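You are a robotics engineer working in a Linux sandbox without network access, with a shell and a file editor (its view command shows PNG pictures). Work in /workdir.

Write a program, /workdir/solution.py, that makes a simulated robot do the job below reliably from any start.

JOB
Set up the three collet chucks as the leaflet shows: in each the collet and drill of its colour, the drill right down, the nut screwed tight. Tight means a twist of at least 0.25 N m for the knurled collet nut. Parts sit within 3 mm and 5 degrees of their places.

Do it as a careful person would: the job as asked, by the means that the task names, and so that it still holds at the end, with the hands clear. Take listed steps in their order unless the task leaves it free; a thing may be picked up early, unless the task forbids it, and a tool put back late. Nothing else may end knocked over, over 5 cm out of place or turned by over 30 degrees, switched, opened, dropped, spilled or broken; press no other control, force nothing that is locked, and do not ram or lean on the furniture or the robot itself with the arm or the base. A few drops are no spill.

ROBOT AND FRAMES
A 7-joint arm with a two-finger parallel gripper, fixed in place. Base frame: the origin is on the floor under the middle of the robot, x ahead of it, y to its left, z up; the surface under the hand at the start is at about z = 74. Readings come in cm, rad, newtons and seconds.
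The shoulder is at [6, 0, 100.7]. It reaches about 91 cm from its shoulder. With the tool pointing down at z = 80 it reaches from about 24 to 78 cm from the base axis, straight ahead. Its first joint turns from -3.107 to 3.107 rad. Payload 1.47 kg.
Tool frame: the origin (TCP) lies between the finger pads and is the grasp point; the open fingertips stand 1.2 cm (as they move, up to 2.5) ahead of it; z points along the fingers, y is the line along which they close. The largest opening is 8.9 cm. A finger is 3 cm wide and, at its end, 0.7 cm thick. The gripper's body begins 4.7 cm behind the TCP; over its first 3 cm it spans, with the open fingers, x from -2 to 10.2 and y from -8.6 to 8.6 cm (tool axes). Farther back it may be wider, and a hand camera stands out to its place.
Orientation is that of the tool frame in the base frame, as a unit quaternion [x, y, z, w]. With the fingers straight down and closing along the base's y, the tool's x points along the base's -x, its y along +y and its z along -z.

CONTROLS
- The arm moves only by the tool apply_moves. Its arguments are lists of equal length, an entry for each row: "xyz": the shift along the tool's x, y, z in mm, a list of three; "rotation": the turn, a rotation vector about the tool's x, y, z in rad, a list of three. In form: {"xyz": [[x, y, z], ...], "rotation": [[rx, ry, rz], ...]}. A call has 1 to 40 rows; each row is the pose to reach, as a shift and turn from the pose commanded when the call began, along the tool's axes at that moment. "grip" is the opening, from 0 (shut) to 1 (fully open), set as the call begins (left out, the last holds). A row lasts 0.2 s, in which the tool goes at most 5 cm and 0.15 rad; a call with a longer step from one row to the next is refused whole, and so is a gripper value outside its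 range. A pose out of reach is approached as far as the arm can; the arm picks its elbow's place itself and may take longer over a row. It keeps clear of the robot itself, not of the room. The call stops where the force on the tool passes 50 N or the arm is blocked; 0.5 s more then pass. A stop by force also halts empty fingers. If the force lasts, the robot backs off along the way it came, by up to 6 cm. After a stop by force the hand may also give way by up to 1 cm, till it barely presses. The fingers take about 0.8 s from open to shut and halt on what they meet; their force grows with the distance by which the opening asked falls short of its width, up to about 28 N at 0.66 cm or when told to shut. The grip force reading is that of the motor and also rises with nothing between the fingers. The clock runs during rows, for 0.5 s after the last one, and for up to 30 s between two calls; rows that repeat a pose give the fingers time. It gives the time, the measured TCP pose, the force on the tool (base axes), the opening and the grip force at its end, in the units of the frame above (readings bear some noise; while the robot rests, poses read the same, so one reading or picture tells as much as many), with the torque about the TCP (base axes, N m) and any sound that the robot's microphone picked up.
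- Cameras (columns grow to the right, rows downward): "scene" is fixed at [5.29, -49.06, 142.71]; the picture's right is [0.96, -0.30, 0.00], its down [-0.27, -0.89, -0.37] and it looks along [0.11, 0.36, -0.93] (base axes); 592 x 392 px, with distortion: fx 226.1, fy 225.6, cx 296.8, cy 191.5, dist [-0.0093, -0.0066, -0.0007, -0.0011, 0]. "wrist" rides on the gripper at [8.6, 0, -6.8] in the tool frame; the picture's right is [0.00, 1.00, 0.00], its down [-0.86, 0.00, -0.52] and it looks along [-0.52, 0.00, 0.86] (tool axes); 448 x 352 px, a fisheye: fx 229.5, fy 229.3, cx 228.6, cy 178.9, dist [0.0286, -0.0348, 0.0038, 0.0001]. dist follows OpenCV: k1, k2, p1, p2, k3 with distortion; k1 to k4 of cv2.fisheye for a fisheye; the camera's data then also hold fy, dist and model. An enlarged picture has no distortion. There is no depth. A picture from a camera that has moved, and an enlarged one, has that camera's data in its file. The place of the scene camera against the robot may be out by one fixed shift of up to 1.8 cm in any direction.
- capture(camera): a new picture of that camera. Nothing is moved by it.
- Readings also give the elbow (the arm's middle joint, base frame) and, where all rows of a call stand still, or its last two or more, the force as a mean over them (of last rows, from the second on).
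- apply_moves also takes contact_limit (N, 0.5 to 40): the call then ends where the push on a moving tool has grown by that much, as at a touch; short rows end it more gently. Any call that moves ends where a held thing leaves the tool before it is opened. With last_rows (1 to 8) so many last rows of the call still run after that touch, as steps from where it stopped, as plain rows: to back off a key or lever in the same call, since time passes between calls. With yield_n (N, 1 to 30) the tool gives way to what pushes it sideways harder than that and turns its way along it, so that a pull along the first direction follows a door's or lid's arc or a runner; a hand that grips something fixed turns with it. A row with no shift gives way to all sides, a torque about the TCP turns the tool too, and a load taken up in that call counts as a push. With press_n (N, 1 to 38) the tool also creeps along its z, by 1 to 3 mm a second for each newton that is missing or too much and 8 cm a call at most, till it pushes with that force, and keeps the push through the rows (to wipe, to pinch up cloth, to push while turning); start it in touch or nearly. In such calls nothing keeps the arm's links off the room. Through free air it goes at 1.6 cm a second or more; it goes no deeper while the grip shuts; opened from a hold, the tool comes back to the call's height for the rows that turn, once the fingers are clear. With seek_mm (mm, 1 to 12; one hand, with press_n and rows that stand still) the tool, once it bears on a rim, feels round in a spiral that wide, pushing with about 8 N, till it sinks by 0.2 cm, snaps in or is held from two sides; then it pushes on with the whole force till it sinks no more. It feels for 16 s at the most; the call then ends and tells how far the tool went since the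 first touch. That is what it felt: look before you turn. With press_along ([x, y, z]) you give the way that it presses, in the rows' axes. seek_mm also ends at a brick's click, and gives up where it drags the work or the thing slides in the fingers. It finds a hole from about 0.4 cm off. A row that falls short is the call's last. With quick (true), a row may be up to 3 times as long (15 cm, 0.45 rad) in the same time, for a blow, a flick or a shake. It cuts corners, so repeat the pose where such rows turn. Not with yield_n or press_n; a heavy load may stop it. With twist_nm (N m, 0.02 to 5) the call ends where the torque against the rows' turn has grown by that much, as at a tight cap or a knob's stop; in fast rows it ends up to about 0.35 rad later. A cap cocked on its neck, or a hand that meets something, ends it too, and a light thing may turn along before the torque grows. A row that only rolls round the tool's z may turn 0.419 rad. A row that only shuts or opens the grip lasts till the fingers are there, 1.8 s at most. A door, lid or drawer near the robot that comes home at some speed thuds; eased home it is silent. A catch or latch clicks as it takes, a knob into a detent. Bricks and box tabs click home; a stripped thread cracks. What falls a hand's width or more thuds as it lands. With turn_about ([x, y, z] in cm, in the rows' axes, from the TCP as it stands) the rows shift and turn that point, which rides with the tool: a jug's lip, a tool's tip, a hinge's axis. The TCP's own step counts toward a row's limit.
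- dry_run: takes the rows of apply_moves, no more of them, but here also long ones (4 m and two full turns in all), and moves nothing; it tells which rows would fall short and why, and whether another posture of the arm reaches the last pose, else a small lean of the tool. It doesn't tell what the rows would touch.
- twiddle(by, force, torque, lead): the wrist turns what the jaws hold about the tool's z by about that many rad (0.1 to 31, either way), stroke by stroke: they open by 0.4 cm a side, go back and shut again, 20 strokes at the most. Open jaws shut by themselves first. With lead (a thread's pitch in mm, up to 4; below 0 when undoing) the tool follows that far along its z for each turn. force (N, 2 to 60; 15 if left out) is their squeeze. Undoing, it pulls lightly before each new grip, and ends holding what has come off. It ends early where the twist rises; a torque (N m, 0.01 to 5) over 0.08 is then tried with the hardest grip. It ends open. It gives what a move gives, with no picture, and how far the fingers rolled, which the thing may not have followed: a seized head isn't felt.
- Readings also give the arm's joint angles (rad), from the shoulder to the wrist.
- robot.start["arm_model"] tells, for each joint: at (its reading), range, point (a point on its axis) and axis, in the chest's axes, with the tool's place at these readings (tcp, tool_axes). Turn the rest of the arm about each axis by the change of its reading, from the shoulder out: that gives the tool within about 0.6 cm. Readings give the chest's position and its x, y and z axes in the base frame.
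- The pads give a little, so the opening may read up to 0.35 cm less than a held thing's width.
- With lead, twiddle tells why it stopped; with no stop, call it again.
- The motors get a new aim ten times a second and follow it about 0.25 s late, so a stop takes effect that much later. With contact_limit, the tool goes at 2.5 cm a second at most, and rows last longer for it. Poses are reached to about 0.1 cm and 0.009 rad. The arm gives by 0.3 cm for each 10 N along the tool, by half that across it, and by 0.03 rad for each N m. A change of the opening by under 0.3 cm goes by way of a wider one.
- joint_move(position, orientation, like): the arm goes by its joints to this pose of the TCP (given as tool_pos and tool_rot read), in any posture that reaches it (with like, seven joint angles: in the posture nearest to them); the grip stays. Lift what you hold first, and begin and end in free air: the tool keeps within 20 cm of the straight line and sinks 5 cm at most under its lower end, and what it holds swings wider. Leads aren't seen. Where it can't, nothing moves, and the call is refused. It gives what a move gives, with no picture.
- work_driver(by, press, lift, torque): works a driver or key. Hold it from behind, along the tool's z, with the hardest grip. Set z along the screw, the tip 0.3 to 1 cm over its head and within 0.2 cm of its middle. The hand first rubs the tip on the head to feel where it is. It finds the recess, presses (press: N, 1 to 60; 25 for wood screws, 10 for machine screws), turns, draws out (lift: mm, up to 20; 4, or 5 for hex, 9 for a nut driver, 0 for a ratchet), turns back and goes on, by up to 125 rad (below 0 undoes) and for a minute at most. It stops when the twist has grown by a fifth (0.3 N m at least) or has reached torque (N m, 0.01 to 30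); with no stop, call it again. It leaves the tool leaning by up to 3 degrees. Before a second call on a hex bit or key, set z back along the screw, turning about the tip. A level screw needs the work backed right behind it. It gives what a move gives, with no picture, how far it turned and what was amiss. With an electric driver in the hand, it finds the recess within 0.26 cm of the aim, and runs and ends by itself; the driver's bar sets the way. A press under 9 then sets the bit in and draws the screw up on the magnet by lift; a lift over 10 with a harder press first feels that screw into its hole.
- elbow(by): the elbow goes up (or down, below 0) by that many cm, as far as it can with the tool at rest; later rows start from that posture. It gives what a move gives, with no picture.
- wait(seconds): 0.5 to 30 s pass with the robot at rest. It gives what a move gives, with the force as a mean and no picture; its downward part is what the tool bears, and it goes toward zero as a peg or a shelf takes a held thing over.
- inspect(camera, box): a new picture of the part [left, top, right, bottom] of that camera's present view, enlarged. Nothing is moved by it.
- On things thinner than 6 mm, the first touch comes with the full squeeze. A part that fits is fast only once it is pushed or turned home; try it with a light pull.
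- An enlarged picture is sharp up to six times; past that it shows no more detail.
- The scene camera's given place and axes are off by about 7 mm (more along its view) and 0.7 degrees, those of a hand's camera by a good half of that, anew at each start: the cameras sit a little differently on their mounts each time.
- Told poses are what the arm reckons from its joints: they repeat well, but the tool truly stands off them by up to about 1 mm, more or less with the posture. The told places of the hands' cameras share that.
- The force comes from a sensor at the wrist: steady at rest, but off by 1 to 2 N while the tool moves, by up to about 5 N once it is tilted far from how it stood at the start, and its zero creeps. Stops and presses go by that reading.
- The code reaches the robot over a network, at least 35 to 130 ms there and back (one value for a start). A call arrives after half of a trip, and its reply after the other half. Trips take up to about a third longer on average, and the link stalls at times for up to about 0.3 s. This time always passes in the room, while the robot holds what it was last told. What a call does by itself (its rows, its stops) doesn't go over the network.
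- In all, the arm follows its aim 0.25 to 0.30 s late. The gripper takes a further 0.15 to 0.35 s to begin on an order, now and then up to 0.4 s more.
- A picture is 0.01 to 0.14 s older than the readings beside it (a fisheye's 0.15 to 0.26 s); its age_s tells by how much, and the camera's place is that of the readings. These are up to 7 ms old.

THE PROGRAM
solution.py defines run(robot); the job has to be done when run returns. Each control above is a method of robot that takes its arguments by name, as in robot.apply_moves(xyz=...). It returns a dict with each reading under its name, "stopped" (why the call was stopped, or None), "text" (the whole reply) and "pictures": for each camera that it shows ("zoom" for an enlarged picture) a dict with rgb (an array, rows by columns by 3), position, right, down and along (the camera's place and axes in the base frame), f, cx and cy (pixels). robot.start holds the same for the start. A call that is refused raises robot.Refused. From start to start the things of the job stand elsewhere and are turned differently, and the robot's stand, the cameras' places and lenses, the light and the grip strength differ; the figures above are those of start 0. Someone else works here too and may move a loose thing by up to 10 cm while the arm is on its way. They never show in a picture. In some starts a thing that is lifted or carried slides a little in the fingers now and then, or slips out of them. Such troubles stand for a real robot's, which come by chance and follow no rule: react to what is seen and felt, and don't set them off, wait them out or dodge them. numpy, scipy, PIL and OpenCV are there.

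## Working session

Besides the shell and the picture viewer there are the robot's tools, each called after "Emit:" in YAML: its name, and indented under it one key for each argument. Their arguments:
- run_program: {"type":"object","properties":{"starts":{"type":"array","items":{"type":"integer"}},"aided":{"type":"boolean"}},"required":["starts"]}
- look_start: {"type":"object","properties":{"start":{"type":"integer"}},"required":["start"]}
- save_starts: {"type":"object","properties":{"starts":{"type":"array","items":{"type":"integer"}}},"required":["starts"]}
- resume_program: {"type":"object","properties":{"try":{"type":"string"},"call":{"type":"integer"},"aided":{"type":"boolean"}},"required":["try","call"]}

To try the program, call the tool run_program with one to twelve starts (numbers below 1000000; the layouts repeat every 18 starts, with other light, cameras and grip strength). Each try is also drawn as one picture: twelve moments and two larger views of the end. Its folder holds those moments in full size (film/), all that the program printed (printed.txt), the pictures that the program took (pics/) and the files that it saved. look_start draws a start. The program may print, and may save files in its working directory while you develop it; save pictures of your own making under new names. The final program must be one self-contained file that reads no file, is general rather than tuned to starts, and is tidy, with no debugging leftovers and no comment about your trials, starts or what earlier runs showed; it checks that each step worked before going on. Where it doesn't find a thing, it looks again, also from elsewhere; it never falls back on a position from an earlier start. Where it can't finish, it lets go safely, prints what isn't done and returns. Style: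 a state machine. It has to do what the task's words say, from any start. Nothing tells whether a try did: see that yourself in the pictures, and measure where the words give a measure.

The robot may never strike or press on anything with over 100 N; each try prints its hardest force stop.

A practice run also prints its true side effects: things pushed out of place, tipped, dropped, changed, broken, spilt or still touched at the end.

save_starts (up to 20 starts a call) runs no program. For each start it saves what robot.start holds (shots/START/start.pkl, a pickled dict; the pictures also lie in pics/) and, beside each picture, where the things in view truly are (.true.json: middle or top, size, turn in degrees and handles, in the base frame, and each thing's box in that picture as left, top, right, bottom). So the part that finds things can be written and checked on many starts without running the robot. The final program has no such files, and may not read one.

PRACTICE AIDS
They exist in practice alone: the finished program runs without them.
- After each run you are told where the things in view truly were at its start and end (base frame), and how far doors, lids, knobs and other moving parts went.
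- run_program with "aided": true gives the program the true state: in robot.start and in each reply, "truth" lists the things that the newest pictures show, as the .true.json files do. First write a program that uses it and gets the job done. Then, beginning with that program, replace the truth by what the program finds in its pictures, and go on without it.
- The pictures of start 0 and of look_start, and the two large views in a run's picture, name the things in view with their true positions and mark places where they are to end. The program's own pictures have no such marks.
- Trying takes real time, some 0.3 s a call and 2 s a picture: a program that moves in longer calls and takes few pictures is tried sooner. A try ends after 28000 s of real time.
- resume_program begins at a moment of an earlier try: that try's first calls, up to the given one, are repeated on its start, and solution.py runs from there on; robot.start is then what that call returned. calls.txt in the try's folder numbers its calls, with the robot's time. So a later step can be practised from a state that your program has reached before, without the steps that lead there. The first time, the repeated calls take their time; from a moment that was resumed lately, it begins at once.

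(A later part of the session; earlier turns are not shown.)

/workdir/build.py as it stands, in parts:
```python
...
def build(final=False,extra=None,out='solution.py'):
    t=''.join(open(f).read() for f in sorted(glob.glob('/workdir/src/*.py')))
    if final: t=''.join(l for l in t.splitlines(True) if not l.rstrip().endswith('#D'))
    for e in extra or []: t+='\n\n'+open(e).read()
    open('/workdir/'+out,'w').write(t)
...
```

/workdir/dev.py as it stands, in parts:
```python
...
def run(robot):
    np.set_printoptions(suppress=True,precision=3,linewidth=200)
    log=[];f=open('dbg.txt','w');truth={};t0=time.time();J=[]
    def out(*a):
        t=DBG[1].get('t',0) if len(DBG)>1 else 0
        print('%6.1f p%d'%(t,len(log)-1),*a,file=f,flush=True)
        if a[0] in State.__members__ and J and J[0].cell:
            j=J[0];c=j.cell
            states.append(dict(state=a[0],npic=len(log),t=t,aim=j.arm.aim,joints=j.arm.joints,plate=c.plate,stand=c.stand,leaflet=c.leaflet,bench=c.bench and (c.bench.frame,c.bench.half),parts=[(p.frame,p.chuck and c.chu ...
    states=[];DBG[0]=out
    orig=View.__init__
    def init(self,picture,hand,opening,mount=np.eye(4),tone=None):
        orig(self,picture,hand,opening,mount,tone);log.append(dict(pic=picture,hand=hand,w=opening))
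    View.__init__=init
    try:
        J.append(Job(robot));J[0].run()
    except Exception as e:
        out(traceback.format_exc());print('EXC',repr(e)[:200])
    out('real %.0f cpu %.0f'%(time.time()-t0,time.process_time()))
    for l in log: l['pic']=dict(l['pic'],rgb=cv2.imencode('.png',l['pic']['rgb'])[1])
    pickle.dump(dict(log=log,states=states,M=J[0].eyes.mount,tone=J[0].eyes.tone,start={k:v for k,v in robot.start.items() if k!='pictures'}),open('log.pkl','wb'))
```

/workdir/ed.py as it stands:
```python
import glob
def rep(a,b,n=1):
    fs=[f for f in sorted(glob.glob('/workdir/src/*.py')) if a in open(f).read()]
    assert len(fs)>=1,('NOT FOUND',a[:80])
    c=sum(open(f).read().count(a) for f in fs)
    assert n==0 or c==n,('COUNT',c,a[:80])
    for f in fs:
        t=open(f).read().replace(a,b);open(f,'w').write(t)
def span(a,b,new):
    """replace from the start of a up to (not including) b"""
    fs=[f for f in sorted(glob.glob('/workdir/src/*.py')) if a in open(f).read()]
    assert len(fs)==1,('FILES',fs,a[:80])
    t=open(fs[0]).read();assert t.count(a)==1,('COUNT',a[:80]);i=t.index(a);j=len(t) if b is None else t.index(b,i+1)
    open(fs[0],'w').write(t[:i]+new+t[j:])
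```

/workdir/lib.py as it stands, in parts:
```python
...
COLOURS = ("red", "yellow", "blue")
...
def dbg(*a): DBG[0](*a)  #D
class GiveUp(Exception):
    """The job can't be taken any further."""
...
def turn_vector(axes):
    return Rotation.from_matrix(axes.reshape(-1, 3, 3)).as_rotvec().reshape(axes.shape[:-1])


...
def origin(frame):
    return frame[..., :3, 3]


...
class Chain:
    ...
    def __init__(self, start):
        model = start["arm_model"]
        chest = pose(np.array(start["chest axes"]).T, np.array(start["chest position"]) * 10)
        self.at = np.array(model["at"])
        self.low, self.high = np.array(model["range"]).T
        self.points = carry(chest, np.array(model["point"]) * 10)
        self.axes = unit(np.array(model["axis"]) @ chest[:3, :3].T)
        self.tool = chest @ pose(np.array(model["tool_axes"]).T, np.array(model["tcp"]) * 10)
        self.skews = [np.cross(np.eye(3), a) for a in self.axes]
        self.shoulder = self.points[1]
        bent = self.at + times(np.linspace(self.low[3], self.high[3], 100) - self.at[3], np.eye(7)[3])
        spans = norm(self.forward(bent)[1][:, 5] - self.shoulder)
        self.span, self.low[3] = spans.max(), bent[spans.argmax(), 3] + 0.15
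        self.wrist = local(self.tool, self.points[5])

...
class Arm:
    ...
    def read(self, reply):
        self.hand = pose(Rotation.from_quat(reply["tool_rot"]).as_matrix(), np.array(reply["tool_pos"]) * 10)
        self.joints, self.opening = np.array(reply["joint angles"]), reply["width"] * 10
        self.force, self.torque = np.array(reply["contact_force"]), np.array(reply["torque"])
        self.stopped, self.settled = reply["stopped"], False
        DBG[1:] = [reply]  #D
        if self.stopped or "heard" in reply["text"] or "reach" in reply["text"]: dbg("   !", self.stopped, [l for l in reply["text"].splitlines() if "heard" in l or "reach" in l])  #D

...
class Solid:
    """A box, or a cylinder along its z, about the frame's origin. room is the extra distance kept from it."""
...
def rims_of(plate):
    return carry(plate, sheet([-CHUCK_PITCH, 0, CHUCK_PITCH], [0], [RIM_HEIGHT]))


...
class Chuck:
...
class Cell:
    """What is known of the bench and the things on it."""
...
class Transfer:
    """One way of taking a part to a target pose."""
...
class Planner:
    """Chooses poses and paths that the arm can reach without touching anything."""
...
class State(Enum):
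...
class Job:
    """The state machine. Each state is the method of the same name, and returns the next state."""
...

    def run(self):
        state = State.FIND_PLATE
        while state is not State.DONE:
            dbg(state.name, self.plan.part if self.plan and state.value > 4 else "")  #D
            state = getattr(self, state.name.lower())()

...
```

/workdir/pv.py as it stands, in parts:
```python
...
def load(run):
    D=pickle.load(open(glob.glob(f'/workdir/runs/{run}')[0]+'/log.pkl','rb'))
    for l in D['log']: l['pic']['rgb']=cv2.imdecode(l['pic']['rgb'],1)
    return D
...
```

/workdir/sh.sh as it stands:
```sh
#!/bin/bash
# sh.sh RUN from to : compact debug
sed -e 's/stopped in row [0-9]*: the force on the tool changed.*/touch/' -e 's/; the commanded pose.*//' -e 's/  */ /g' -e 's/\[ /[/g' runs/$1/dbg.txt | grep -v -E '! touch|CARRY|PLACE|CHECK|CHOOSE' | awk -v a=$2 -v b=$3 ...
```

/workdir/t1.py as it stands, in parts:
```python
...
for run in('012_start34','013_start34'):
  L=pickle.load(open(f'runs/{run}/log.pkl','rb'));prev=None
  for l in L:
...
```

```bash
cd /workdir && cat > res.py <<'E'
# res.py RUN TIME STATE [hook.py] : builds a solution.py that resumes the logged job at that state; prints the call number
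import sys,pickle,base64,build
run,t,name=sys.argv[1],float(sys.argv[2]),sys.argv[3]
D=pickle.load(open(f'runs/{run}/log.pkl','rb'))
s=min((s for s in D['states'] if s['state']==name),key=lambda s:abs(s['t']-t))
blob=base64.b64encode(pickle.dumps(dict(s=s,M=D['M'],tone=D['tone'],start={k:D['start'][k] for k in('arm_model','chest axes','chest position')})))
src=open('dev.py').read().replace('J.append(Job(robot));J[0].run()','''import base64
        R=pickle.loads(base64.b64decode(%r));s=R['s'];robot.start.update(R['start'])
        j=Job(robot);J.append(j);j.eyes.mount=R['M'];j.eyes.tone=R['tone']
        c=j.cell=Cell(s['plate'],j.arm.chain.shoulder);c.stand=s['stand'];c.leaflet=s['leaflet'];c.bench=Solid(*s['bench'],room=-1.2)
        c.chucks=[Chuck(n,r) for n,r in zip(COLOURS,rims_of(c.plate))]
        for p,(fr,i) in zip(c.parts,s['parts']):
            p.frame=fr
            if i is not None: p.chuck=c.chucks[i];p.chuck.parts[p.kind]=p
        on=[k for k in c.chucks if 'nut' in k.parts]
        for k in on[:-1] if s['state']=='TIGHTEN' else on: k.tight=True
        j.planner=Planner(j.arm,j.eyes,c)
        if s['plan']: q=s['plan'];j.plan=Transfer(c.parts[q['part']],None,None,q['grip'],q['pick'],q['place'],q['opening'])
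        hook(j,robot)
        j.run(State[s['state']])'''%blob)
src+='\n'+(open(sys.argv[4]).read() if len(sys.argv)>4 else 'def hook(j,robot): pass\n')
open('/tmp/res_dev.py','w').write(src);build.build(False,['/tmp/res_dev.py']);build.build(False,None,'lib.py')
print(s['t'],[l.strip() for l in open(f'runs/{run}/calls.txt') if l[0].isdigit() and -0.06<float(l.split()[1])-s['t']<0.7])
E
python3 - <<'E'
from ed import *
rep('''    def run(self):
        state = State.FIND_PLATE
''','''    def run(self, state=State.FIND_PLATE):
''')
E
cat > h1.py <<'E'
def hook(j,robot):
    o=j.arm.reckon;n=[0]
    def rk(asked,d):
        a=j.arm;o(asked,d);n[0]+=1
        dbg('e',(origin(a.hand)-origin(asked)).round(1),(1000*turn_vector(a.hand[:3,:3]@asked[:3,:3].T)).round(),'c',(origin(a.aim)-origin(asked)).round(1),a.force,round(a.opening))
        if n[0]>22: raise GiveUp()
    j.arm.reckon=rk
E
python3 res.py 019_start9 537 TIGHTEN h1.py
```

```text
537.8 ['283 537.8 s wait', '284 537.9 s inspect']
```

Emit:
resume_program:
  try: "019_start9"
  call: 283

```text
start 9: the program ran to its end; ended at 607 s after 25 calls; force stops 0; side effects: drill yellow is still touched; collet nut1 is still touched; picture: runs/023_start9/film.png
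truly, at the start (base frame, cm): red-banded collet middle [48.1, 13.9, 76.0], turned -173.0 degrees; red-banded drill middle [53.1, -56.5, 79.3], turned -79.0 degrees; yellow-banded collet middle [60.7, 25.4, 76.0], turned -79.0 degrees; yellow-banded drill middle [51.0, -45.6, 79.9], turned -79.0 degrees; blue-banded collet middle [52.7, 1.4, 76.0], turned 18.0 degrees; blue-banded drill middle [52.0, -51.1, 80.4], turned -79.0 degrees; knurled collet nut middle [66.8, 3.2, 75.4], turned 34.0 degrees; knurled collet nut middle [77.8, 10.1, 75.4], turned 143.0 degrees; knurled collet nut middle [83.4, 20.0, 75.4], turned 174.0 degrees; leaflet middle [79.1, -28.2, 87.3], turned -102.0 degrees
truly, at the end (base frame, cm): red-banded drill middle [61.0, -11.2, 85.9], turned -47.0 degrees; yellow-banded collet middle [61.0, -19.1, 83.3], turned -125.0 degrees; yellow-banded drill middle [61.0, -19.1, 86.5], turned -171.0 degrees; blue-banded collet middle [61.0, -26.8, 83.2], turned 0.0 degrees; blue-banded drill middle [61.0, -26.8, 87.0], turned -53.0 degrees; knurled collet nut middle [61.0, -11.2, 84.3], turned 0.0 degrees; knurled collet nut middle [61.0, -19.0, 84.6], turned 34.0 degrees; knurled collet nut middle [83.4, 20.0, 75.4], turned 174.0 degrees; leaflet middle [79.1, -28.2, 87.3], turned -102.0 degrees; drill stand middle [52.0, -51.0, 75.6], turned -79.0 degrees
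EXC GiveUp()
```

```bash
cd /workdir && ./sh.sh 023_start9 0 2000 | head -32
```

```text
 538.9 p0 TIGHTEN nut
 538.9 p0 stroke 16 0 4.5 [600.94 -181.44 859.56 -0.23 -0.23 -0.49] [-0.23 0.24 -2.1 ] gap 3.8
 543.5 p0 e [-0.9 -0.9 0.2] [-1. -1. -7.] c [-0.6 -0.4 0.2] [0. -0.4 -1.1] 54
 547.8 p0 e [-0. 0.5 -0.9] [-1. 2. -1.] c [-0. 0.2 -0.3] [0. -0.5 -1. ] 54
 549.8 p0 e [-0.5 -0.3 -0.2] [-2. 2. 1.] c [-0.1 -0.1 -0. ] [-2.7 -1.3 -0.7] 45
 553.6 p0 e [-1.8 -0.9 -0.2] [-4. 4. 3.] c [-0.2 -0.1 -0. ] [-5.4 -2.3 -0.6] 45
 553.6 p0 turned 1.6 [-5.4 -2.3 -0.6] 0.03 [] 45.2
 555.3 p0 e [-1.5 -0.7 -0.1] [-5. 2. 6.] c [-0.4 -0.2 -0. ] [-0.7 -0.3 -0.9] 53
 559.4 p0 e [1.3 0.5 -0.1] [4. 0. 4.] c [0.3 0.1 -0. ] [0.1 -0.7 -0.8] 53
 561.4 p0 e [-0.2 -1.1 0.2] [2. 0. -6.] c [-0. -0.1 0. ] [-1.6 -2.8 -0.8] 45
 565.2 p0 e [-2.2 -1.6 0.7] [-4. 1. -4.] c [-0.1 -0.1 0. ] [-7. -2.3 1.4] 45
 565.2 p0 turned 3.2 [-7. -2.3 1.4] 0.02 [] 45.2
 566.9 p0 e [-2.1 -1.5 1. ] [-4. 1. -4.] c [-0.4 -0.3 0.2] [-0.5 -0.1 -0.5] 53
 570.9 p0 e [1.7 1.5 0.1] [5. -0. 6.] c [0.3 0.2 0. ] [0.5 -0.5 -1.4] 53
 572.7 p0 e [-0.6 -0.9 0.2] [-2. -3. -4.] c [-0.1 -0.1 0. ] [-2.5 -2.7 1. ] 45
 576.6 p0 e [-2. -1.3 1. ] [-2. 0. -2.] c [-0.1 -0. 0. ] [-9.2 -0.8 2.8] 45
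 576.6 p0 turned 4.8 [-9.2 -0.8 2.8] 0.01 [] 45.2
 578.2 p0 e [-2. -1.3 1. ] [-1. -0. -2.] c [-0.3 -0.2 0.2] [-0.4 -0.2 -0.9] 53
 582.3 p0 e [1.7 1.4 0.2] [-2. 0. 3.] c [0.2 0.2 0. ] [-0.1 -0.7 1.6] 53
 584.3 p0 e [-0.5 -1. 0.2] [-2. -2. -6.] c [-0. -0.1 0. ] [-1.7 -2.6 1.6] 45
 588.1 p0 e [-2.3 -1.5 0.7] [-2. 2. 2.] c [-0.1 -0. 0. ] [-8.4 -0.2 3.4] 45
 588.1 p0 turned 6.4 [-8.4 -0.2 3.4] 0.03 [] 45.2
 589.8 p0 e [-2.3 -1.4 0.8] [-2. 2. 2.] c [-0.4 -0.2 0.1] [-0.5 -0.2 -0.2] 53
 593.9 p0 e [2.3 1.8 0.3] [-2. -4. 6.] c [0.3 0.2 0. ] [-0.2 -0.6 2.1] 53
 595.6 p0 e [-0.5 -1. 0.7] [-0. -0. 0.] c [-0. -0.1 0. ] [-3.3 -3.1 2.7] 45
 599.5 p0 e [-2.2 -1.5 1. ] [-2. 2. 2.] c [-0.1 -0. 0. ] [-9.1 -2.4 3.2] 45
 599.5 p0 turned 8.0 [-9.1 -2.4 3.2] 0.03 [] 45.2
 601.2 p0 e [-2.1 -1.3 1.3] [-2. 2. -0.] c [-0.4 -0.2 0.2] [-0.5 -0.2 -0.2] 53
 605.2 p0 e [2.4 1.1 0.6] [-2. -9. 2.] c [0.3 0.1 0.1] [-0.1 -0.6 2.5] 53
 607.0 p0 e [-0.3 -1.5 1. ] [4. -1. -2.] c [-0. -0.1 0. ] [-5.1 -1.5 3.8] 45
 607.0 p0 Traceback (most recent call last):
 607.0 p0 real 44 cpu 2
```

```bash
cd /workdir && ls && wc -l src/* && cat src/00_head.py src/10_chain.py src/12_hand.py
```

```text
base.py
build.py
chk.py
chucks_rough.pkl
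dev.py
dev_collect.py
e1.py
e2.py
e3.py
e4.py
e5.py
e6.py
e7.py
e8.py
ed.py
ev.sh
fix34.npy
g1.py
g2.py
g3.py
g4.py
geo.py
h1.py
lib.py
lm.py
mont.py
off.py
pics
pv.py
res.py
runs
sh.sh
shots
solution.py
src
start0
t1.py
t10.py
t11.py
t12.py
t13.py
t2.py
t3.py
t4.py
t5.py
t6.py
t7.py
t8.py
t9.py
tri.py
v1.py
v2.py
x1.py
  140 src/00_head.py
   58 src/10_chain.py
   50 src/12_hand.py
  170 src/20_view.py
  103 src/25_arm.py
  176 src/30_shapes.py
  122 src/40_world.py
  293 src/45_find.py
  233 src/50_plan.py
  300 src/60_job.py
 1645 total
"""Sets up three collet chucks: collets in, drills in and right down, nuts on and tight.

Lengths are in mm, angles in rad, forces in N. A pose is a 4 x 4 matrix in the base frame.
Every part is a solid of revolution; its pose has the origin at its foot and z along its axis.
"""
from enum import Enum

import cv2
import numpy as np
from scipy import ndimage
from scipy.optimize import least_squares
from scipy.spatial.transform import Rotation

X, Y, Z = np.eye(3)
COLOURS = ("red", "yellow", "blue")


DBG = [print]  #D
def dbg(*a): DBG[0](*a)  #D
class GiveUp(Exception):
    """The job can't be taken any further."""


# ---------------------------------------------------------------- geometry

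def norm(v):
    return np.sqrt(np.einsum("...i,...i", v, v))


def unit(v):
    return v / np.maximum(norm(v), 1e-9)[..., None]


def wrap(angle):
    return (angle + np.pi) % (2 * np.pi) - np.pi


def bearing(v):
    return np.arctan2(v[..., 1], v[..., 0])


def heading(angle):
    return np.stack([np.cos(angle), np.sin(angle), np.zeros_like(angle, float)], -1)


def times(amount, v):
    return np.asarray(amount, float)[..., None] * v


def grid(*values):
    """All combinations of the values, as one flat array for each argument."""
    return [g.ravel().astype(float) for g in np.meshgrid(*values, indexing="ij")]


def turn(rotvec):
    rotvec = np.asarray(rotvec, float)
    return Rotation.from_rotvec(rotvec.reshape(-1, 3)).as_matrix().reshape(rotvec.shape + (3,))


def turn_vector(axes):
    return Rotation.from_matrix(axes.reshape(-1, 3, 3)).as_rotvec().reshape(axes.shape[:-1])


def pose(axes, origin):
    origin = np.asarray(origin, float)
    out = np.zeros(np.broadcast_shapes(axes.shape[:-2], origin.shape[:-1]) + (4, 4))
    out[..., :3, :3], out[..., :3, 3], out[..., 3, 3] = axes, origin, 1
    return out


def origin(frame):
    return frame[..., :3, 3]


def axis(frame, i=2):
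    return frame[..., :3, i]


def shifted(frame, shift):
    return pose(frame[..., :3, :3], origin(frame) + shift)


def swung(frame, angle, centre):
    """The frame turned about the vertical through centre."""
    spin = turn(times(angle, Z))
    return pose(spin, centre - spin @ centre) @ frame


def carry(frame, points):
    """Points (n, 3) given in the frame or frames, in the base frame."""
    return points @ np.swapaxes(frame[..., :3, :3], -1, -2) + frame[..., None, :3, 3]


def local(frame, points):
    """Points of the base frame, in one frame."""
    return (points - origin(frame)) @ frame[:3, :3]


def lean(direction):
    """The shortest rotation vector that takes straight up to the direction."""
    across = np.cross(Z, direction) + 1e-8 * X
    return times(np.arctan2(norm(across), direction[..., 2]), unit(across))


def standing(foot, direction=Z):
    return pose(turn(lean(direction)), foot)


def hand_axes(yaw, tilt=0.0):
    """Fingers down and the camera toward yaw; tilt swings the fingers that way and the camera up."""
    return turn(times(yaw, Z)) @ np.diag([1.0, -1.0, -1.0]) @ turn(times(tilt, Y))


def to_coords(hand):
    """Hand poses as x, y, z, lean about x and y, and yaw from the outward direction.

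    Paths are straight in these, so the wrist never turns through its stop."""
    swing = lean(-axis(hand))
    yaw = bearing(np.einsum("...ji,...j->...i", turn(swing), axis(hand, 0)))
    return np.concatenate([origin(hand), swing[..., :2], wrap(yaw - bearing(origin(hand)))[..., None]], -1)


def from_coords(c):
    swing = times(c[..., 3], X) + times(c[..., 4], Y)
    return pose(turn(swing) @ hand_axes(c[..., 5] + bearing(c)), c[..., :3])


def path_through(corners, pace, turn_pace, dwell=False):
    """Poses along the corners (corners, ..., 4, 4) after the first, at most pace and turn_pace apart."""
    coords = to_coords(np.array(corners))
    coords[..., 5] = np.unwrap(coords[..., 5], discont=5.9, axis=0)
    rows = []
    for a, b in zip(coords, coords[1:]):
        fine = from_coords(np.linspace(a, b, 7))
        turns = norm(turn_vector(np.swapaxes(fine[1:, ..., :3, :3], -1, -2) @ fine[:-1, ..., :3, :3]))
        count = int(max(norm((b - a)[..., :3]).max() / pace, 6 * turns.max() / turn_pace)) + 1
        rows.append(np.linspace(a, b, count + 1)[0 if dwell and rows else 1:])
    return from_coords(np.concatenate(rows))


# ---------------------------------------------------------------- the arm

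class Chain:
    """Kinematics of the arm, for many postures at once."""

    def __init__(self, start):
        model = start["arm_model"]
        chest = pose(np.array(start["chest axes"]).T, np.array(start["chest position"]) * 10)
        self.at = np.array(model["at"])
        self.low, self.high = np.array(model["range"]).T
        self.points = carry(chest, np.array(model["point"]) * 10)
        self.axes = unit(np.array(model["axis"]) @ chest[:3, :3].T)
        self.tool = chest @ pose(np.array(model["tool_axes"]).T, np.array(model["tcp"]) * 10)
        self.skews = [np.cross(np.eye(3), a) for a in self.axes]
        self.shoulder = self.points[1]
        bent = self.at + times(np.linspace(self.low[3], self.high[3], 100) - self.at[3], np.eye(7)[3])
        spans = norm(self.forward(bent)[1][:, 5] - self.shoulder)
        self.span, self.low[3] = spans.max(), bent[spans.argmax(), 3] + 0.15
        self.wrist = local(self.tool, self.points[5])

    def slack(self, hands):
        """How far the arm is from full stretch at each hand pose."""
        shoulder = np.einsum("...ij,...i->...j", hands[..., :3, :3], self.shoulder - origin(hands))
        return self.span - np.hypot(norm(shoulder[..., :2]) - norm(self.wrist[:2]), shoulder[..., 2] - self.wrist[2])

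    def forward(self, joints):
        """Tool poses, and a point and the direction of every joint's axis."""
        count = len(joints)
        axes, shift = np.tile(np.eye(3), (count, 1, 1)), np.zeros((count, 3))
        points, directions = np.empty((2, count, 7, 3))
        angle = (joints - self.at)[:, :, None, None]
        for i, skew in enumerate(self.skews):
            points[:, i], directions[:, i] = axes @ self.points[i] + shift, axes @ self.axes[i]
            axes = axes @ (np.eye(3) + np.sin(angle[:, i]) * skew + (1 - np.cos(angle[:, i])) * (skew @ skew))
            shift = points[:, i] - axes @ self.points[i]
        return pose(axes, shift) @ self.tool, points, directions

    def reach(self, joints, goals, steps=3, weights=1.0):
        """Least joint motion toward the goals: the joints, the miss in mm and the joints' places."""
        for step in range(steps + 1):
            tool, points, directions = self.forward(joints)
            twist = turn_vector(goals[:, :3, :3] @ np.swapaxes(tool[:, :3, :3], 1, 2))
            miss = np.hstack([origin(goals) - origin(tool), 300 * twist])
            if step == steps:
                return joints, norm(miss), points
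            rates = np.concatenate([np.cross(directions, origin(tool)[:, None] - points), 300 * directions], 2)
            used = times(weights, rates)
            pull = np.linalg.solve(np.swapaxes(rates, 1, 2) @ used + 25 * np.eye(6), miss[..., None])
            change = (used @ pull)[..., 0]
            change /= np.maximum(1, np.abs(change).max(1, keepdims=True) / 0.4)
            joints = np.clip(joints + change, self.low + 0.08, self.high - 0.08)

    def upright(self, hand):
        """The posture for a downward hand with the elbow straight above the arm's line."""
        seed = [bearing(origin(hand) - self.shoulder), 0, 0, 1.6, 0, 1.5, -to_coords(hand)[5]]
        return self.reach(np.array([seed]), hand[None], 25, [1, 1, 0, 1, 1, 1, 1])[0][0]


FULL_OPENING = 88.9
PAD_HALF_WIDTH = 15.0
PAD_LENGTH = 37.0


def fingertip(opening):
    """How far the fingertips stand ahead of the TCP; they swing on 55 mm links."""
    return np.sqrt(55.0 ** 2 - (opening / 2 - 9) ** 2) - 30.1


def beads(start, end, radius, xs=(0,)):
    """Rows (x, y, z, radius) of spheres along a line, repeated at the offsets xs."""
    start, end = np.array(start, float), np.array(end, float)
    line = np.linspace(start, end, int(np.ceil(norm(end - start) / (1.4 * radius))) + 1)
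    return np.vstack([np.c_[line + x * X, np.full(len(line), radius)] for x in xs])


def hand_spheres(opening):
    """The hand in tool axes, as rows of x, y, z, radius and the extra room that the sphere is given."""
    pad, tip = opening / 2, fingertip(opening)
    root, joint = np.array([0, 35, -90.9]), np.array([0, pad + 26, tip - 61])
    knuckle = root + 0.85 * turn(-0.52 * X) @ (joint - root)
    inner = joint + [0, -15, 15]
    ends = np.vstack([
        beads([-13, pad + 2, tip - 2], [13, pad + 2, tip - 2], 2.4),
        beads([-13, pad + 5, tip - 2], [13, pad + 5, tip - 2], 2.4),
        beads([0, pad + 3.8, tip - 7], [0, pad + 4.5, tip - 18], 4.2, (-11, -4, 4, 11)),
        beads([0, pad + 6, tip - 25], [0, pad + 7, tip - 33], 6.5, (-9, 0, 9))])
    links = np.vstack([
        beads(inner + [0, 0, 5], joint, 8.5, (-8, 8)),
        beads(inner, [0, 20, -75.9], 8.5, (-10, 10)),
        beads(joint, knuckle, 8.5, (-6, 6)),
        beads(knuckle, root, 10, (-5, 5))])
    body = np.vstack([
        beads([0, -17, -50], [0, 17, -50], 4.2, (-17, 17)),
        beads([0, -34, -55], [0, 34, -55], 10, (-11, 11)),
        beads([0, -36, -72], [0, 36, -72], 14, (-11, 11)),
        beads([0, -36, -92], [0, 36, -92], 18, (-11, 11)),
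        beads([0, -26, -112], [0, 26, -112], 25, (-10, 10)),
        beads([0, -48, -138], [0, 48, -138], 18),
        beads([0, 0, -145], [0, 0, -260], 46),
        beads([-46, -7, -93], [-46, 7, -93], 18),
        beads([-45, -7, -112], [-45, 7, -112], 17),
        beads([40, 0, -125], [75, 0, -98], 13),
        beads([91, -5, -80], [91, 5, -80], 22)])
    mirror = [1, -1, 1, 1]
    groups = (np.vstack([ends, ends * mirror]), 0.0), (np.vstack([links, links * mirror, body]), 3.0)
    return np.vstack([np.c_[g, np.full(len(g), room)] for g, room in groups])
```

```bash
cd /workdir && cat src/20_view.py src/25_arm.py
```

```text
# ---------------------------------------------------------------- pictures

EDGE_DIRECTIONS = 12

PAINTS = {
    "red": lambda light, green, warm: ramp(warm, 0.35, 0.65) * ramp(green, -0.19, -0.32),
    "yellow": lambda light, green, warm: ramp(warm, 0.6, 1.0) * ramp(green, 0.06, 0.18),
    "blue": lambda light, green, warm: ramp(warm, -0.2, -0.35) * ramp(warm + 1.5 * green, -0.68, -0.9),
    "wood": lambda light, green, warm: ramp(warm, 0.4, 0.6) * ramp(abs(green + 0.08), 0.25, 0.15),
    "bench": lambda light, green, warm: (ramp(abs(green), 0.1, 0.05) * ramp(abs(warm), 0.33, 0.2)
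                                         * ramp(light, -1.2, -0.9)),
    "clutter": lambda *tones: 1 - PAINTS["bench"](*tones),
    "paper": lambda light, green, warm: ramp(green, -0.06, -0.1) * ramp(light, -0.2, 0.05) * ramp(warm, 0.45, 0.3),
    "plate": lambda light, green, warm: ramp(green, -0.06, -0.12) * ramp(light, 0.1, -0.15) * ramp(warm, 0.05, -0.1),
    "dark": lambda light, green, warm: (np.maximum(ramp(green, -0.06, -0.12), ramp(light, -0.9, -1.2))
                                        * ramp(light, 0.1, -0.2) * ramp(abs(warm), 0.65, 0.45)),
    "black": lambda light, green, warm: ramp(light, -1.35, -1.7),
}


def ramp(value, zero, one):
    return np.clip((value - zero) / (one - zero), 0, 1)


def blur(image, sigma):
    return cv2.GaussianBlur(image, (0, 0), sigma)


def sample(image, pixels):
    """The image's values at any array of pixels; zero outside it."""
    flat = pixels.reshape(-1, 2).astype(np.float32)
    block = np.pad(flat, ((0, 256 - len(flat) % 256), (0, 0))).reshape(-1, 256, 2)
    values = cv2.remap(image, block, None, cv2.INTER_LINEAR).reshape((-1,) + image.shape[2:])
    return values[:len(flat)].reshape(pixels.shape[:-1] + image.shape[2:])


class View:
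    """A picture with its camera. mount is the camera's true pose in its told one."""

    def __init__(self, picture, hand, opening, mount=np.eye(4), tone=None):
        self.rgb = picture["rgb"].astype(np.float32)
        self.size = np.array(self.rgb.shape[1::-1])
        self.focal = np.array([picture["f"], picture.get("fy", picture["f"])])
        self.centre = np.array([picture["cx"], picture["cy"]])
        self.dist = picture.get("dist")
        self.fisheye = picture.get("model") == "fisheye"
        axes = np.array([picture["right"], picture["down"], picture["along"]]).T
        self.told = pose(axes, np.array(picture["position"]) * 10)
        self.pose = self.told @ mount
        self.hand, self.opening = hand, opening
        self.cache = {}
        self.tone = self.bench_tone() if tone is None else tone

    def remount(self, mount):
        self.pose, self.cache = self.told @ mount, {}

    def ride(self):
        """Makes this a view in the tool's frame."""
        self.pose, self.hand, self.cache = np.linalg.inv(self.hand) @ self.pose, np.eye(4), {}

    def lens(self, points):
        """Pixels of points given in the camera's axes."""
        if self.fisheye:
            reach = np.maximum(norm(points[..., :2]), 1e-9)
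            angle = np.minimum(np.arctan2(reach, points[..., 2]), 1.6)
            flat = times(angle * np.polyval([*self.dist[::-1], 1], angle ** 2) / reach, points[..., :2])
        else:
            flat = points[..., :2] / np.maximum(points[..., 2:], 1e-3)
            if self.dist is not None:
                square = np.minimum(norm(flat) ** 2, 3)
                flat = times(1 + square * (self.dist[0] + square * self.dist[1]), flat)
        return flat * self.focal.astype(flat.dtype) + self.centre.astype(flat.dtype)

    def project(self, points):
        return self.lens(local(self.pose, points))

    def rays(self, pixels):
        flat = (pixels - self.centre) / self.focal
        angles = np.linspace(0, 1.5, 400)
        reach = (self.lens(times(np.sin(angles), X) + times(np.cos(angles), Z))[:, 0] - self.centre[0]) / self.focal[0]
        angle = np.interp(norm(flat), reach, angles)
        return np.concatenate([times(np.sin(angle), unit(flat)), np.cos(angle)[..., None]], -1) @ self.pose[:3, :3].T

    def on_level(self, pixels, height):
        rays, eye = self.rays(pixels), origin(self.pose)
        return eye + times((height - eye[2]) / np.minimum(rays[..., 2], -1e-3), rays)

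    def scale(self, point):
        """Pixels per mm at the point."""
        across = turn(lean(unit(point - origin(self.pose))))[:, :2].T
        return np.sqrt(abs(np.linalg.det(self.project(point + across) - self.project(point)))) + 1e-6

    def ray_grid(self):
        """The rays of every fourth pixel."""
        if "rays" not in self.cache:
            self.cache["rays"] = self.rays(np.dstack(np.meshgrid(*[np.arange(1.5, n, 4) for n in self.size])))
        return self.cache["rays"]

    def full_size(self, coarse):
        return cv2.resize(coarse.astype(np.float32), tuple(self.size))

    def open_pixels(self):
        """1 where the picture shows the room, 0 where it shows the hand or the rim of the lens."""
        if "open" not in self.cache:
            clear = self.ray_grid() @ axis(self.pose) > np.cos(1.02)
            spheres = hand_spheres(self.opening)
            toward = carry(self.hand, spheres[:, :3]) - origin(self.pose)
            apart = norm(toward) > spheres[:, 3] + 35
            edge = norm(toward) ** 2 - (spheres[:, 3] + 0.02 * norm(toward)) ** 2
            clear &= (self.ray_grid() @ toward[apart].T < np.sqrt(edge[apart])).all(-1)
            self.cache["open"] = self.full_size(clear)
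        return self.cache["open"]

    def shows(self, points):
        return sample(self.open_pixels(), self.project(points)) > 0.9

    def cover(self, solids, grow=0.0):
        """The share of each pixel that the solids take up."""
        keys = [(solid.corners.tobytes(), grow) for solid in solids]
        for key, solid in zip(keys, solids):
            if key not in self.cache:
                self.cache[key] = solid.meets(origin(self.pose), self.ray_grid(), grow)
        return self.full_size(np.any([self.cache[key] for key in keys], 0))

    def edge_distances(self):
        """Pixels to the nearest edge, one map for each direction of edge, stacked from top to bottom."""
        if "edges" not in self.cache:
            level = blur(np.sqrt(self.rgb + 10), 0.9)
            gx, gy = cv2.Sobel(level, -1, 1, 0), cv2.Sobel(level, -1, 0, 1)
            xx, yy, xy = (gx * gx).sum(2), (gy * gy).sum(2), (gx * gy).sum(2)
            strength, normal = np.sqrt(xx + yy), 0.5 * np.arctan2(blur(2 * xy, 1.0), blur(xx - yy, 1.0))
            pixels = np.dstack(np.meshgrid(*[np.arange(n) for n in self.size]))
            step = heading(normal)[..., :2]
            crest = (strength >= sample(strength, pixels + step)) & (strength >= sample(strength, pixels - step))
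            crest &= strength > max(3.0 * np.percentile(strength, 35), 1.0)
            maps = []
            for k in range(EDGE_DIRECTIONS):
                along = np.abs(np.cos(normal - k * np.pi / EDGE_DIRECTIONS)) < 0.3
                maps.append(cv2.distanceTransform((~(crest & along)).astype(np.uint8), cv2.DIST_L2, 5))
            nearest = np.minimum(np.vstack(maps), 100)
            self.cache["edges"] = np.dstack([nearest, np.tile(self.open_pixels(), (EDGE_DIRECTIONS, 1))])
        return self.cache["edges"]

    def edge_match(self, pixels, tangents, slack):
        """How well an edge runs along each tangent (0 to 1), and whether the picture shows that pixel."""
        layer = np.round(bearing(tangents) * (EDGE_DIRECTIONS / np.pi)) % EDGE_DIRECTIONS
        inside = (pixels[..., 1] > 0) & (pixels[..., 1] < self.size[1] - 1)
        stacked = np.stack([pixels[..., 0], pixels[..., 1] + layer * int(self.size[1])], -1)
        found = sample(self.edge_distances(), stacked)
        return 1 / (1 + (found[..., 0] / slack) ** 2), found[..., 1] * inside

    def tones(self):
        """Brightness, greenness and warmth of every pixel, on a log scale."""
        r, g, b = np.moveaxis(np.log(blur(self.rgb, 0.8) + 8), 2, 0)
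        return np.dstack([(r + g + b) / 3, g - (r + b) / 2, r - b])

    def bench_tone(self):
        """The tones of the green bench top, against which all of this camera's colours are judged."""
        tones = blur(self.tones(), 2.0)[self.open_pixels() > 0.9]
        greenest = np.percentile(tones[:, 1], 94)
        return np.median(tones[np.abs(tones[:, 1] - greenest) < 0.04], 0)

    def paint(self, name, hidden=()):
        """How much each pixel looks like the named surface (0 to 1), beside whether it shows what is sought.

        Pixels that show the hand or one of the hidden solids don't."""
        if name not in self.cache:
            share = PAINTS[name](*np.moveaxis(self.tones() - self.tone, 2, 0))
            self.cache[name] = np.dstack([share * self.open_pixels(), self.open_pixels()]).astype(np.float32)
        return self.cache[name] * (self.cover(hidden, 2.0) < 0.2)[..., None] if hidden else self.cache[name]
# ---------------------------------------------------------------- driving the robot

class Arm:
    """Moves the hand through poses of the base frame and keeps the latest readings."""

    SCATTER = np.diag([0.45] * 3 + [0.003] * 3) ** 2

    def __init__(self, robot):
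        self.robot, self.chain = robot, Chain(robot.start)
        self.read(robot.start)
        self.aim, self.doubt = self.hand, self.SCATTER

    def read(self, reply):
        self.hand = pose(Rotation.from_quat(reply["tool_rot"]).as_matrix(), np.array(reply["tool_pos"]) * 10)
        self.joints, self.opening = np.array(reply["joint angles"]), reply["width"] * 10
        self.force, self.torque = np.array(reply["contact_force"]), np.array(reply["torque"])
        self.stopped, self.settled = reply["stopped"], False
        DBG[1:] = [reply]  #D
        if self.stopped or "heard" in reply["text"] or "reach" in reply["text"]: dbg("   !", self.stopped, [l for l in reply["text"].splitlines() if "heard" in l or "reach" in l])  #D

    def settle(self):
        if not self.settled:
            self.read(self.robot.wait(seconds=0.5))
            self.settled = True

    def follow(self, poses, opening=None, **options):
        """Runs the poses as rows. True if none of them was stopped."""
        if opening is not None:
            options["grip"] = min(opening / FULL_OPENING, 1.0)
        for first in range(0, len(poses), 40):
            batch = np.array(poses[first:first + 40])
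            rows = np.linalg.inv(self.aim) @ batch
            self.read(self.robot.apply_moves(xyz=origin(rows).tolist(),
                                             rotation=turn_vector(rows[:, :3, :3]).tolist(), **options))
            self.reckon(batch[-1], bool(self.stopped) or "press_n" in options or "yield_n" in options)
            if self.stopped:
                return False
        return True

    def reckon(self, asked, diverted):
        """Rows count from the commanded pose, which is never told: it is filtered from the readings."""
        if diverted or norm(origin(asked) - origin(self.hand)) > 8:
            self.aim, self.doubt = self.hand, 4 * self.SCATTER
            return
        lever = np.eye(6)
        lever[:3, 3:] = np.cross(np.eye(3), origin(asked) - origin(self.aim)).T
        doubt = lever @ self.doubt @ lever.T + 0.02 * self.SCATTER
        gain = doubt @ np.linalg.inv(doubt + self.SCATTER * (1 + (norm(self.force) / 4) ** 2))
        miss = np.r_[origin(self.hand) - origin(asked), turn_vector(self.hand[:3, :3] @ asked[:3, :3].T)]
        shift, twist = (gain @ miss).reshape(2, 3)
        self.aim, self.doubt = pose(turn(twist) @ asked[:3, :3], origin(asked) + shift), doubt - gain @ doubt

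    def move(self, *corners, pace=45.0, **options):
        return self.follow(path_through([self.aim, *corners], pace, 0.14, dwell=True), **options)

    def feel(self, *corners, force=5.0):
        """Moves slowly, as far as a touch. True if nothing was touched."""
        return self.follow(path_through([self.aim, *corners], 4.5, 0.1), contact_limit=force)

    def grip(self, opening):
        return self.follow([self.aim], opening)

    def unwind(self, hand):
        """Goes to a pose in free air by the joints, ending with the elbow up."""
        self.read(self.robot.joint_move(position=(origin(hand) / 10).tolist(), like=self.chain.upright(hand).tolist(),
                                        orientation=Rotation.from_matrix(hand[:3, :3]).as_quat().tolist()))
        self.doubt = 0.1 * self.SCATTER
        self.reckon(hand, bool(self.stopped))


class Eyes:
    """The two cameras."""

    def __init__(self, robot, arm):
        self.robot, self.arm = robot, arm
        self.mount, self.tone = np.eye(4), None
        self.lens = self.wide()
        self.on_hand = np.linalg.inv(arm.hand) @ self.lens.told

    def overview(self):
        return View(self.robot.capture(camera="scene")["pictures"]["scene"], self.arm.hand, self.arm.opening)

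    def wide(self):
        self.arm.settle()
        return self.from_hand(self.robot.capture(camera="wrist")["pictures"]["wrist"])

    def camera(self, hands):
        return hands @ self.on_hand @ self.mount

    def close_up(self, points, margin=12.0):
        """An enlarged picture of the points and of margin mm round them."""
        self.arm.settle()
        around = (np.atleast_2d(points)[:, None] + margin * np.vstack([np.eye(3), -np.eye(3)])).reshape(-1, 3)
        pixels = np.clip(self.lens.lens(local(self.camera(self.arm.hand), around)), 0, self.lens.size)
        half = np.clip(np.ptp(pixels, axis=0) / 2, 38, 130)
        middle = np.clip((pixels.min(0) + pixels.max(0)) / 2, half, self.lens.size - half)
        box = [int(edge) for edge in (*(middle - half), *(middle + half))]
        return self.from_hand(self.robot.inspect(camera="wrist", box=box)["pictures"]["zoom"])

    def from_hand(self, picture):
        return View(picture, self.arm.hand, self.arm.opening, self.mount, self.tone)
```

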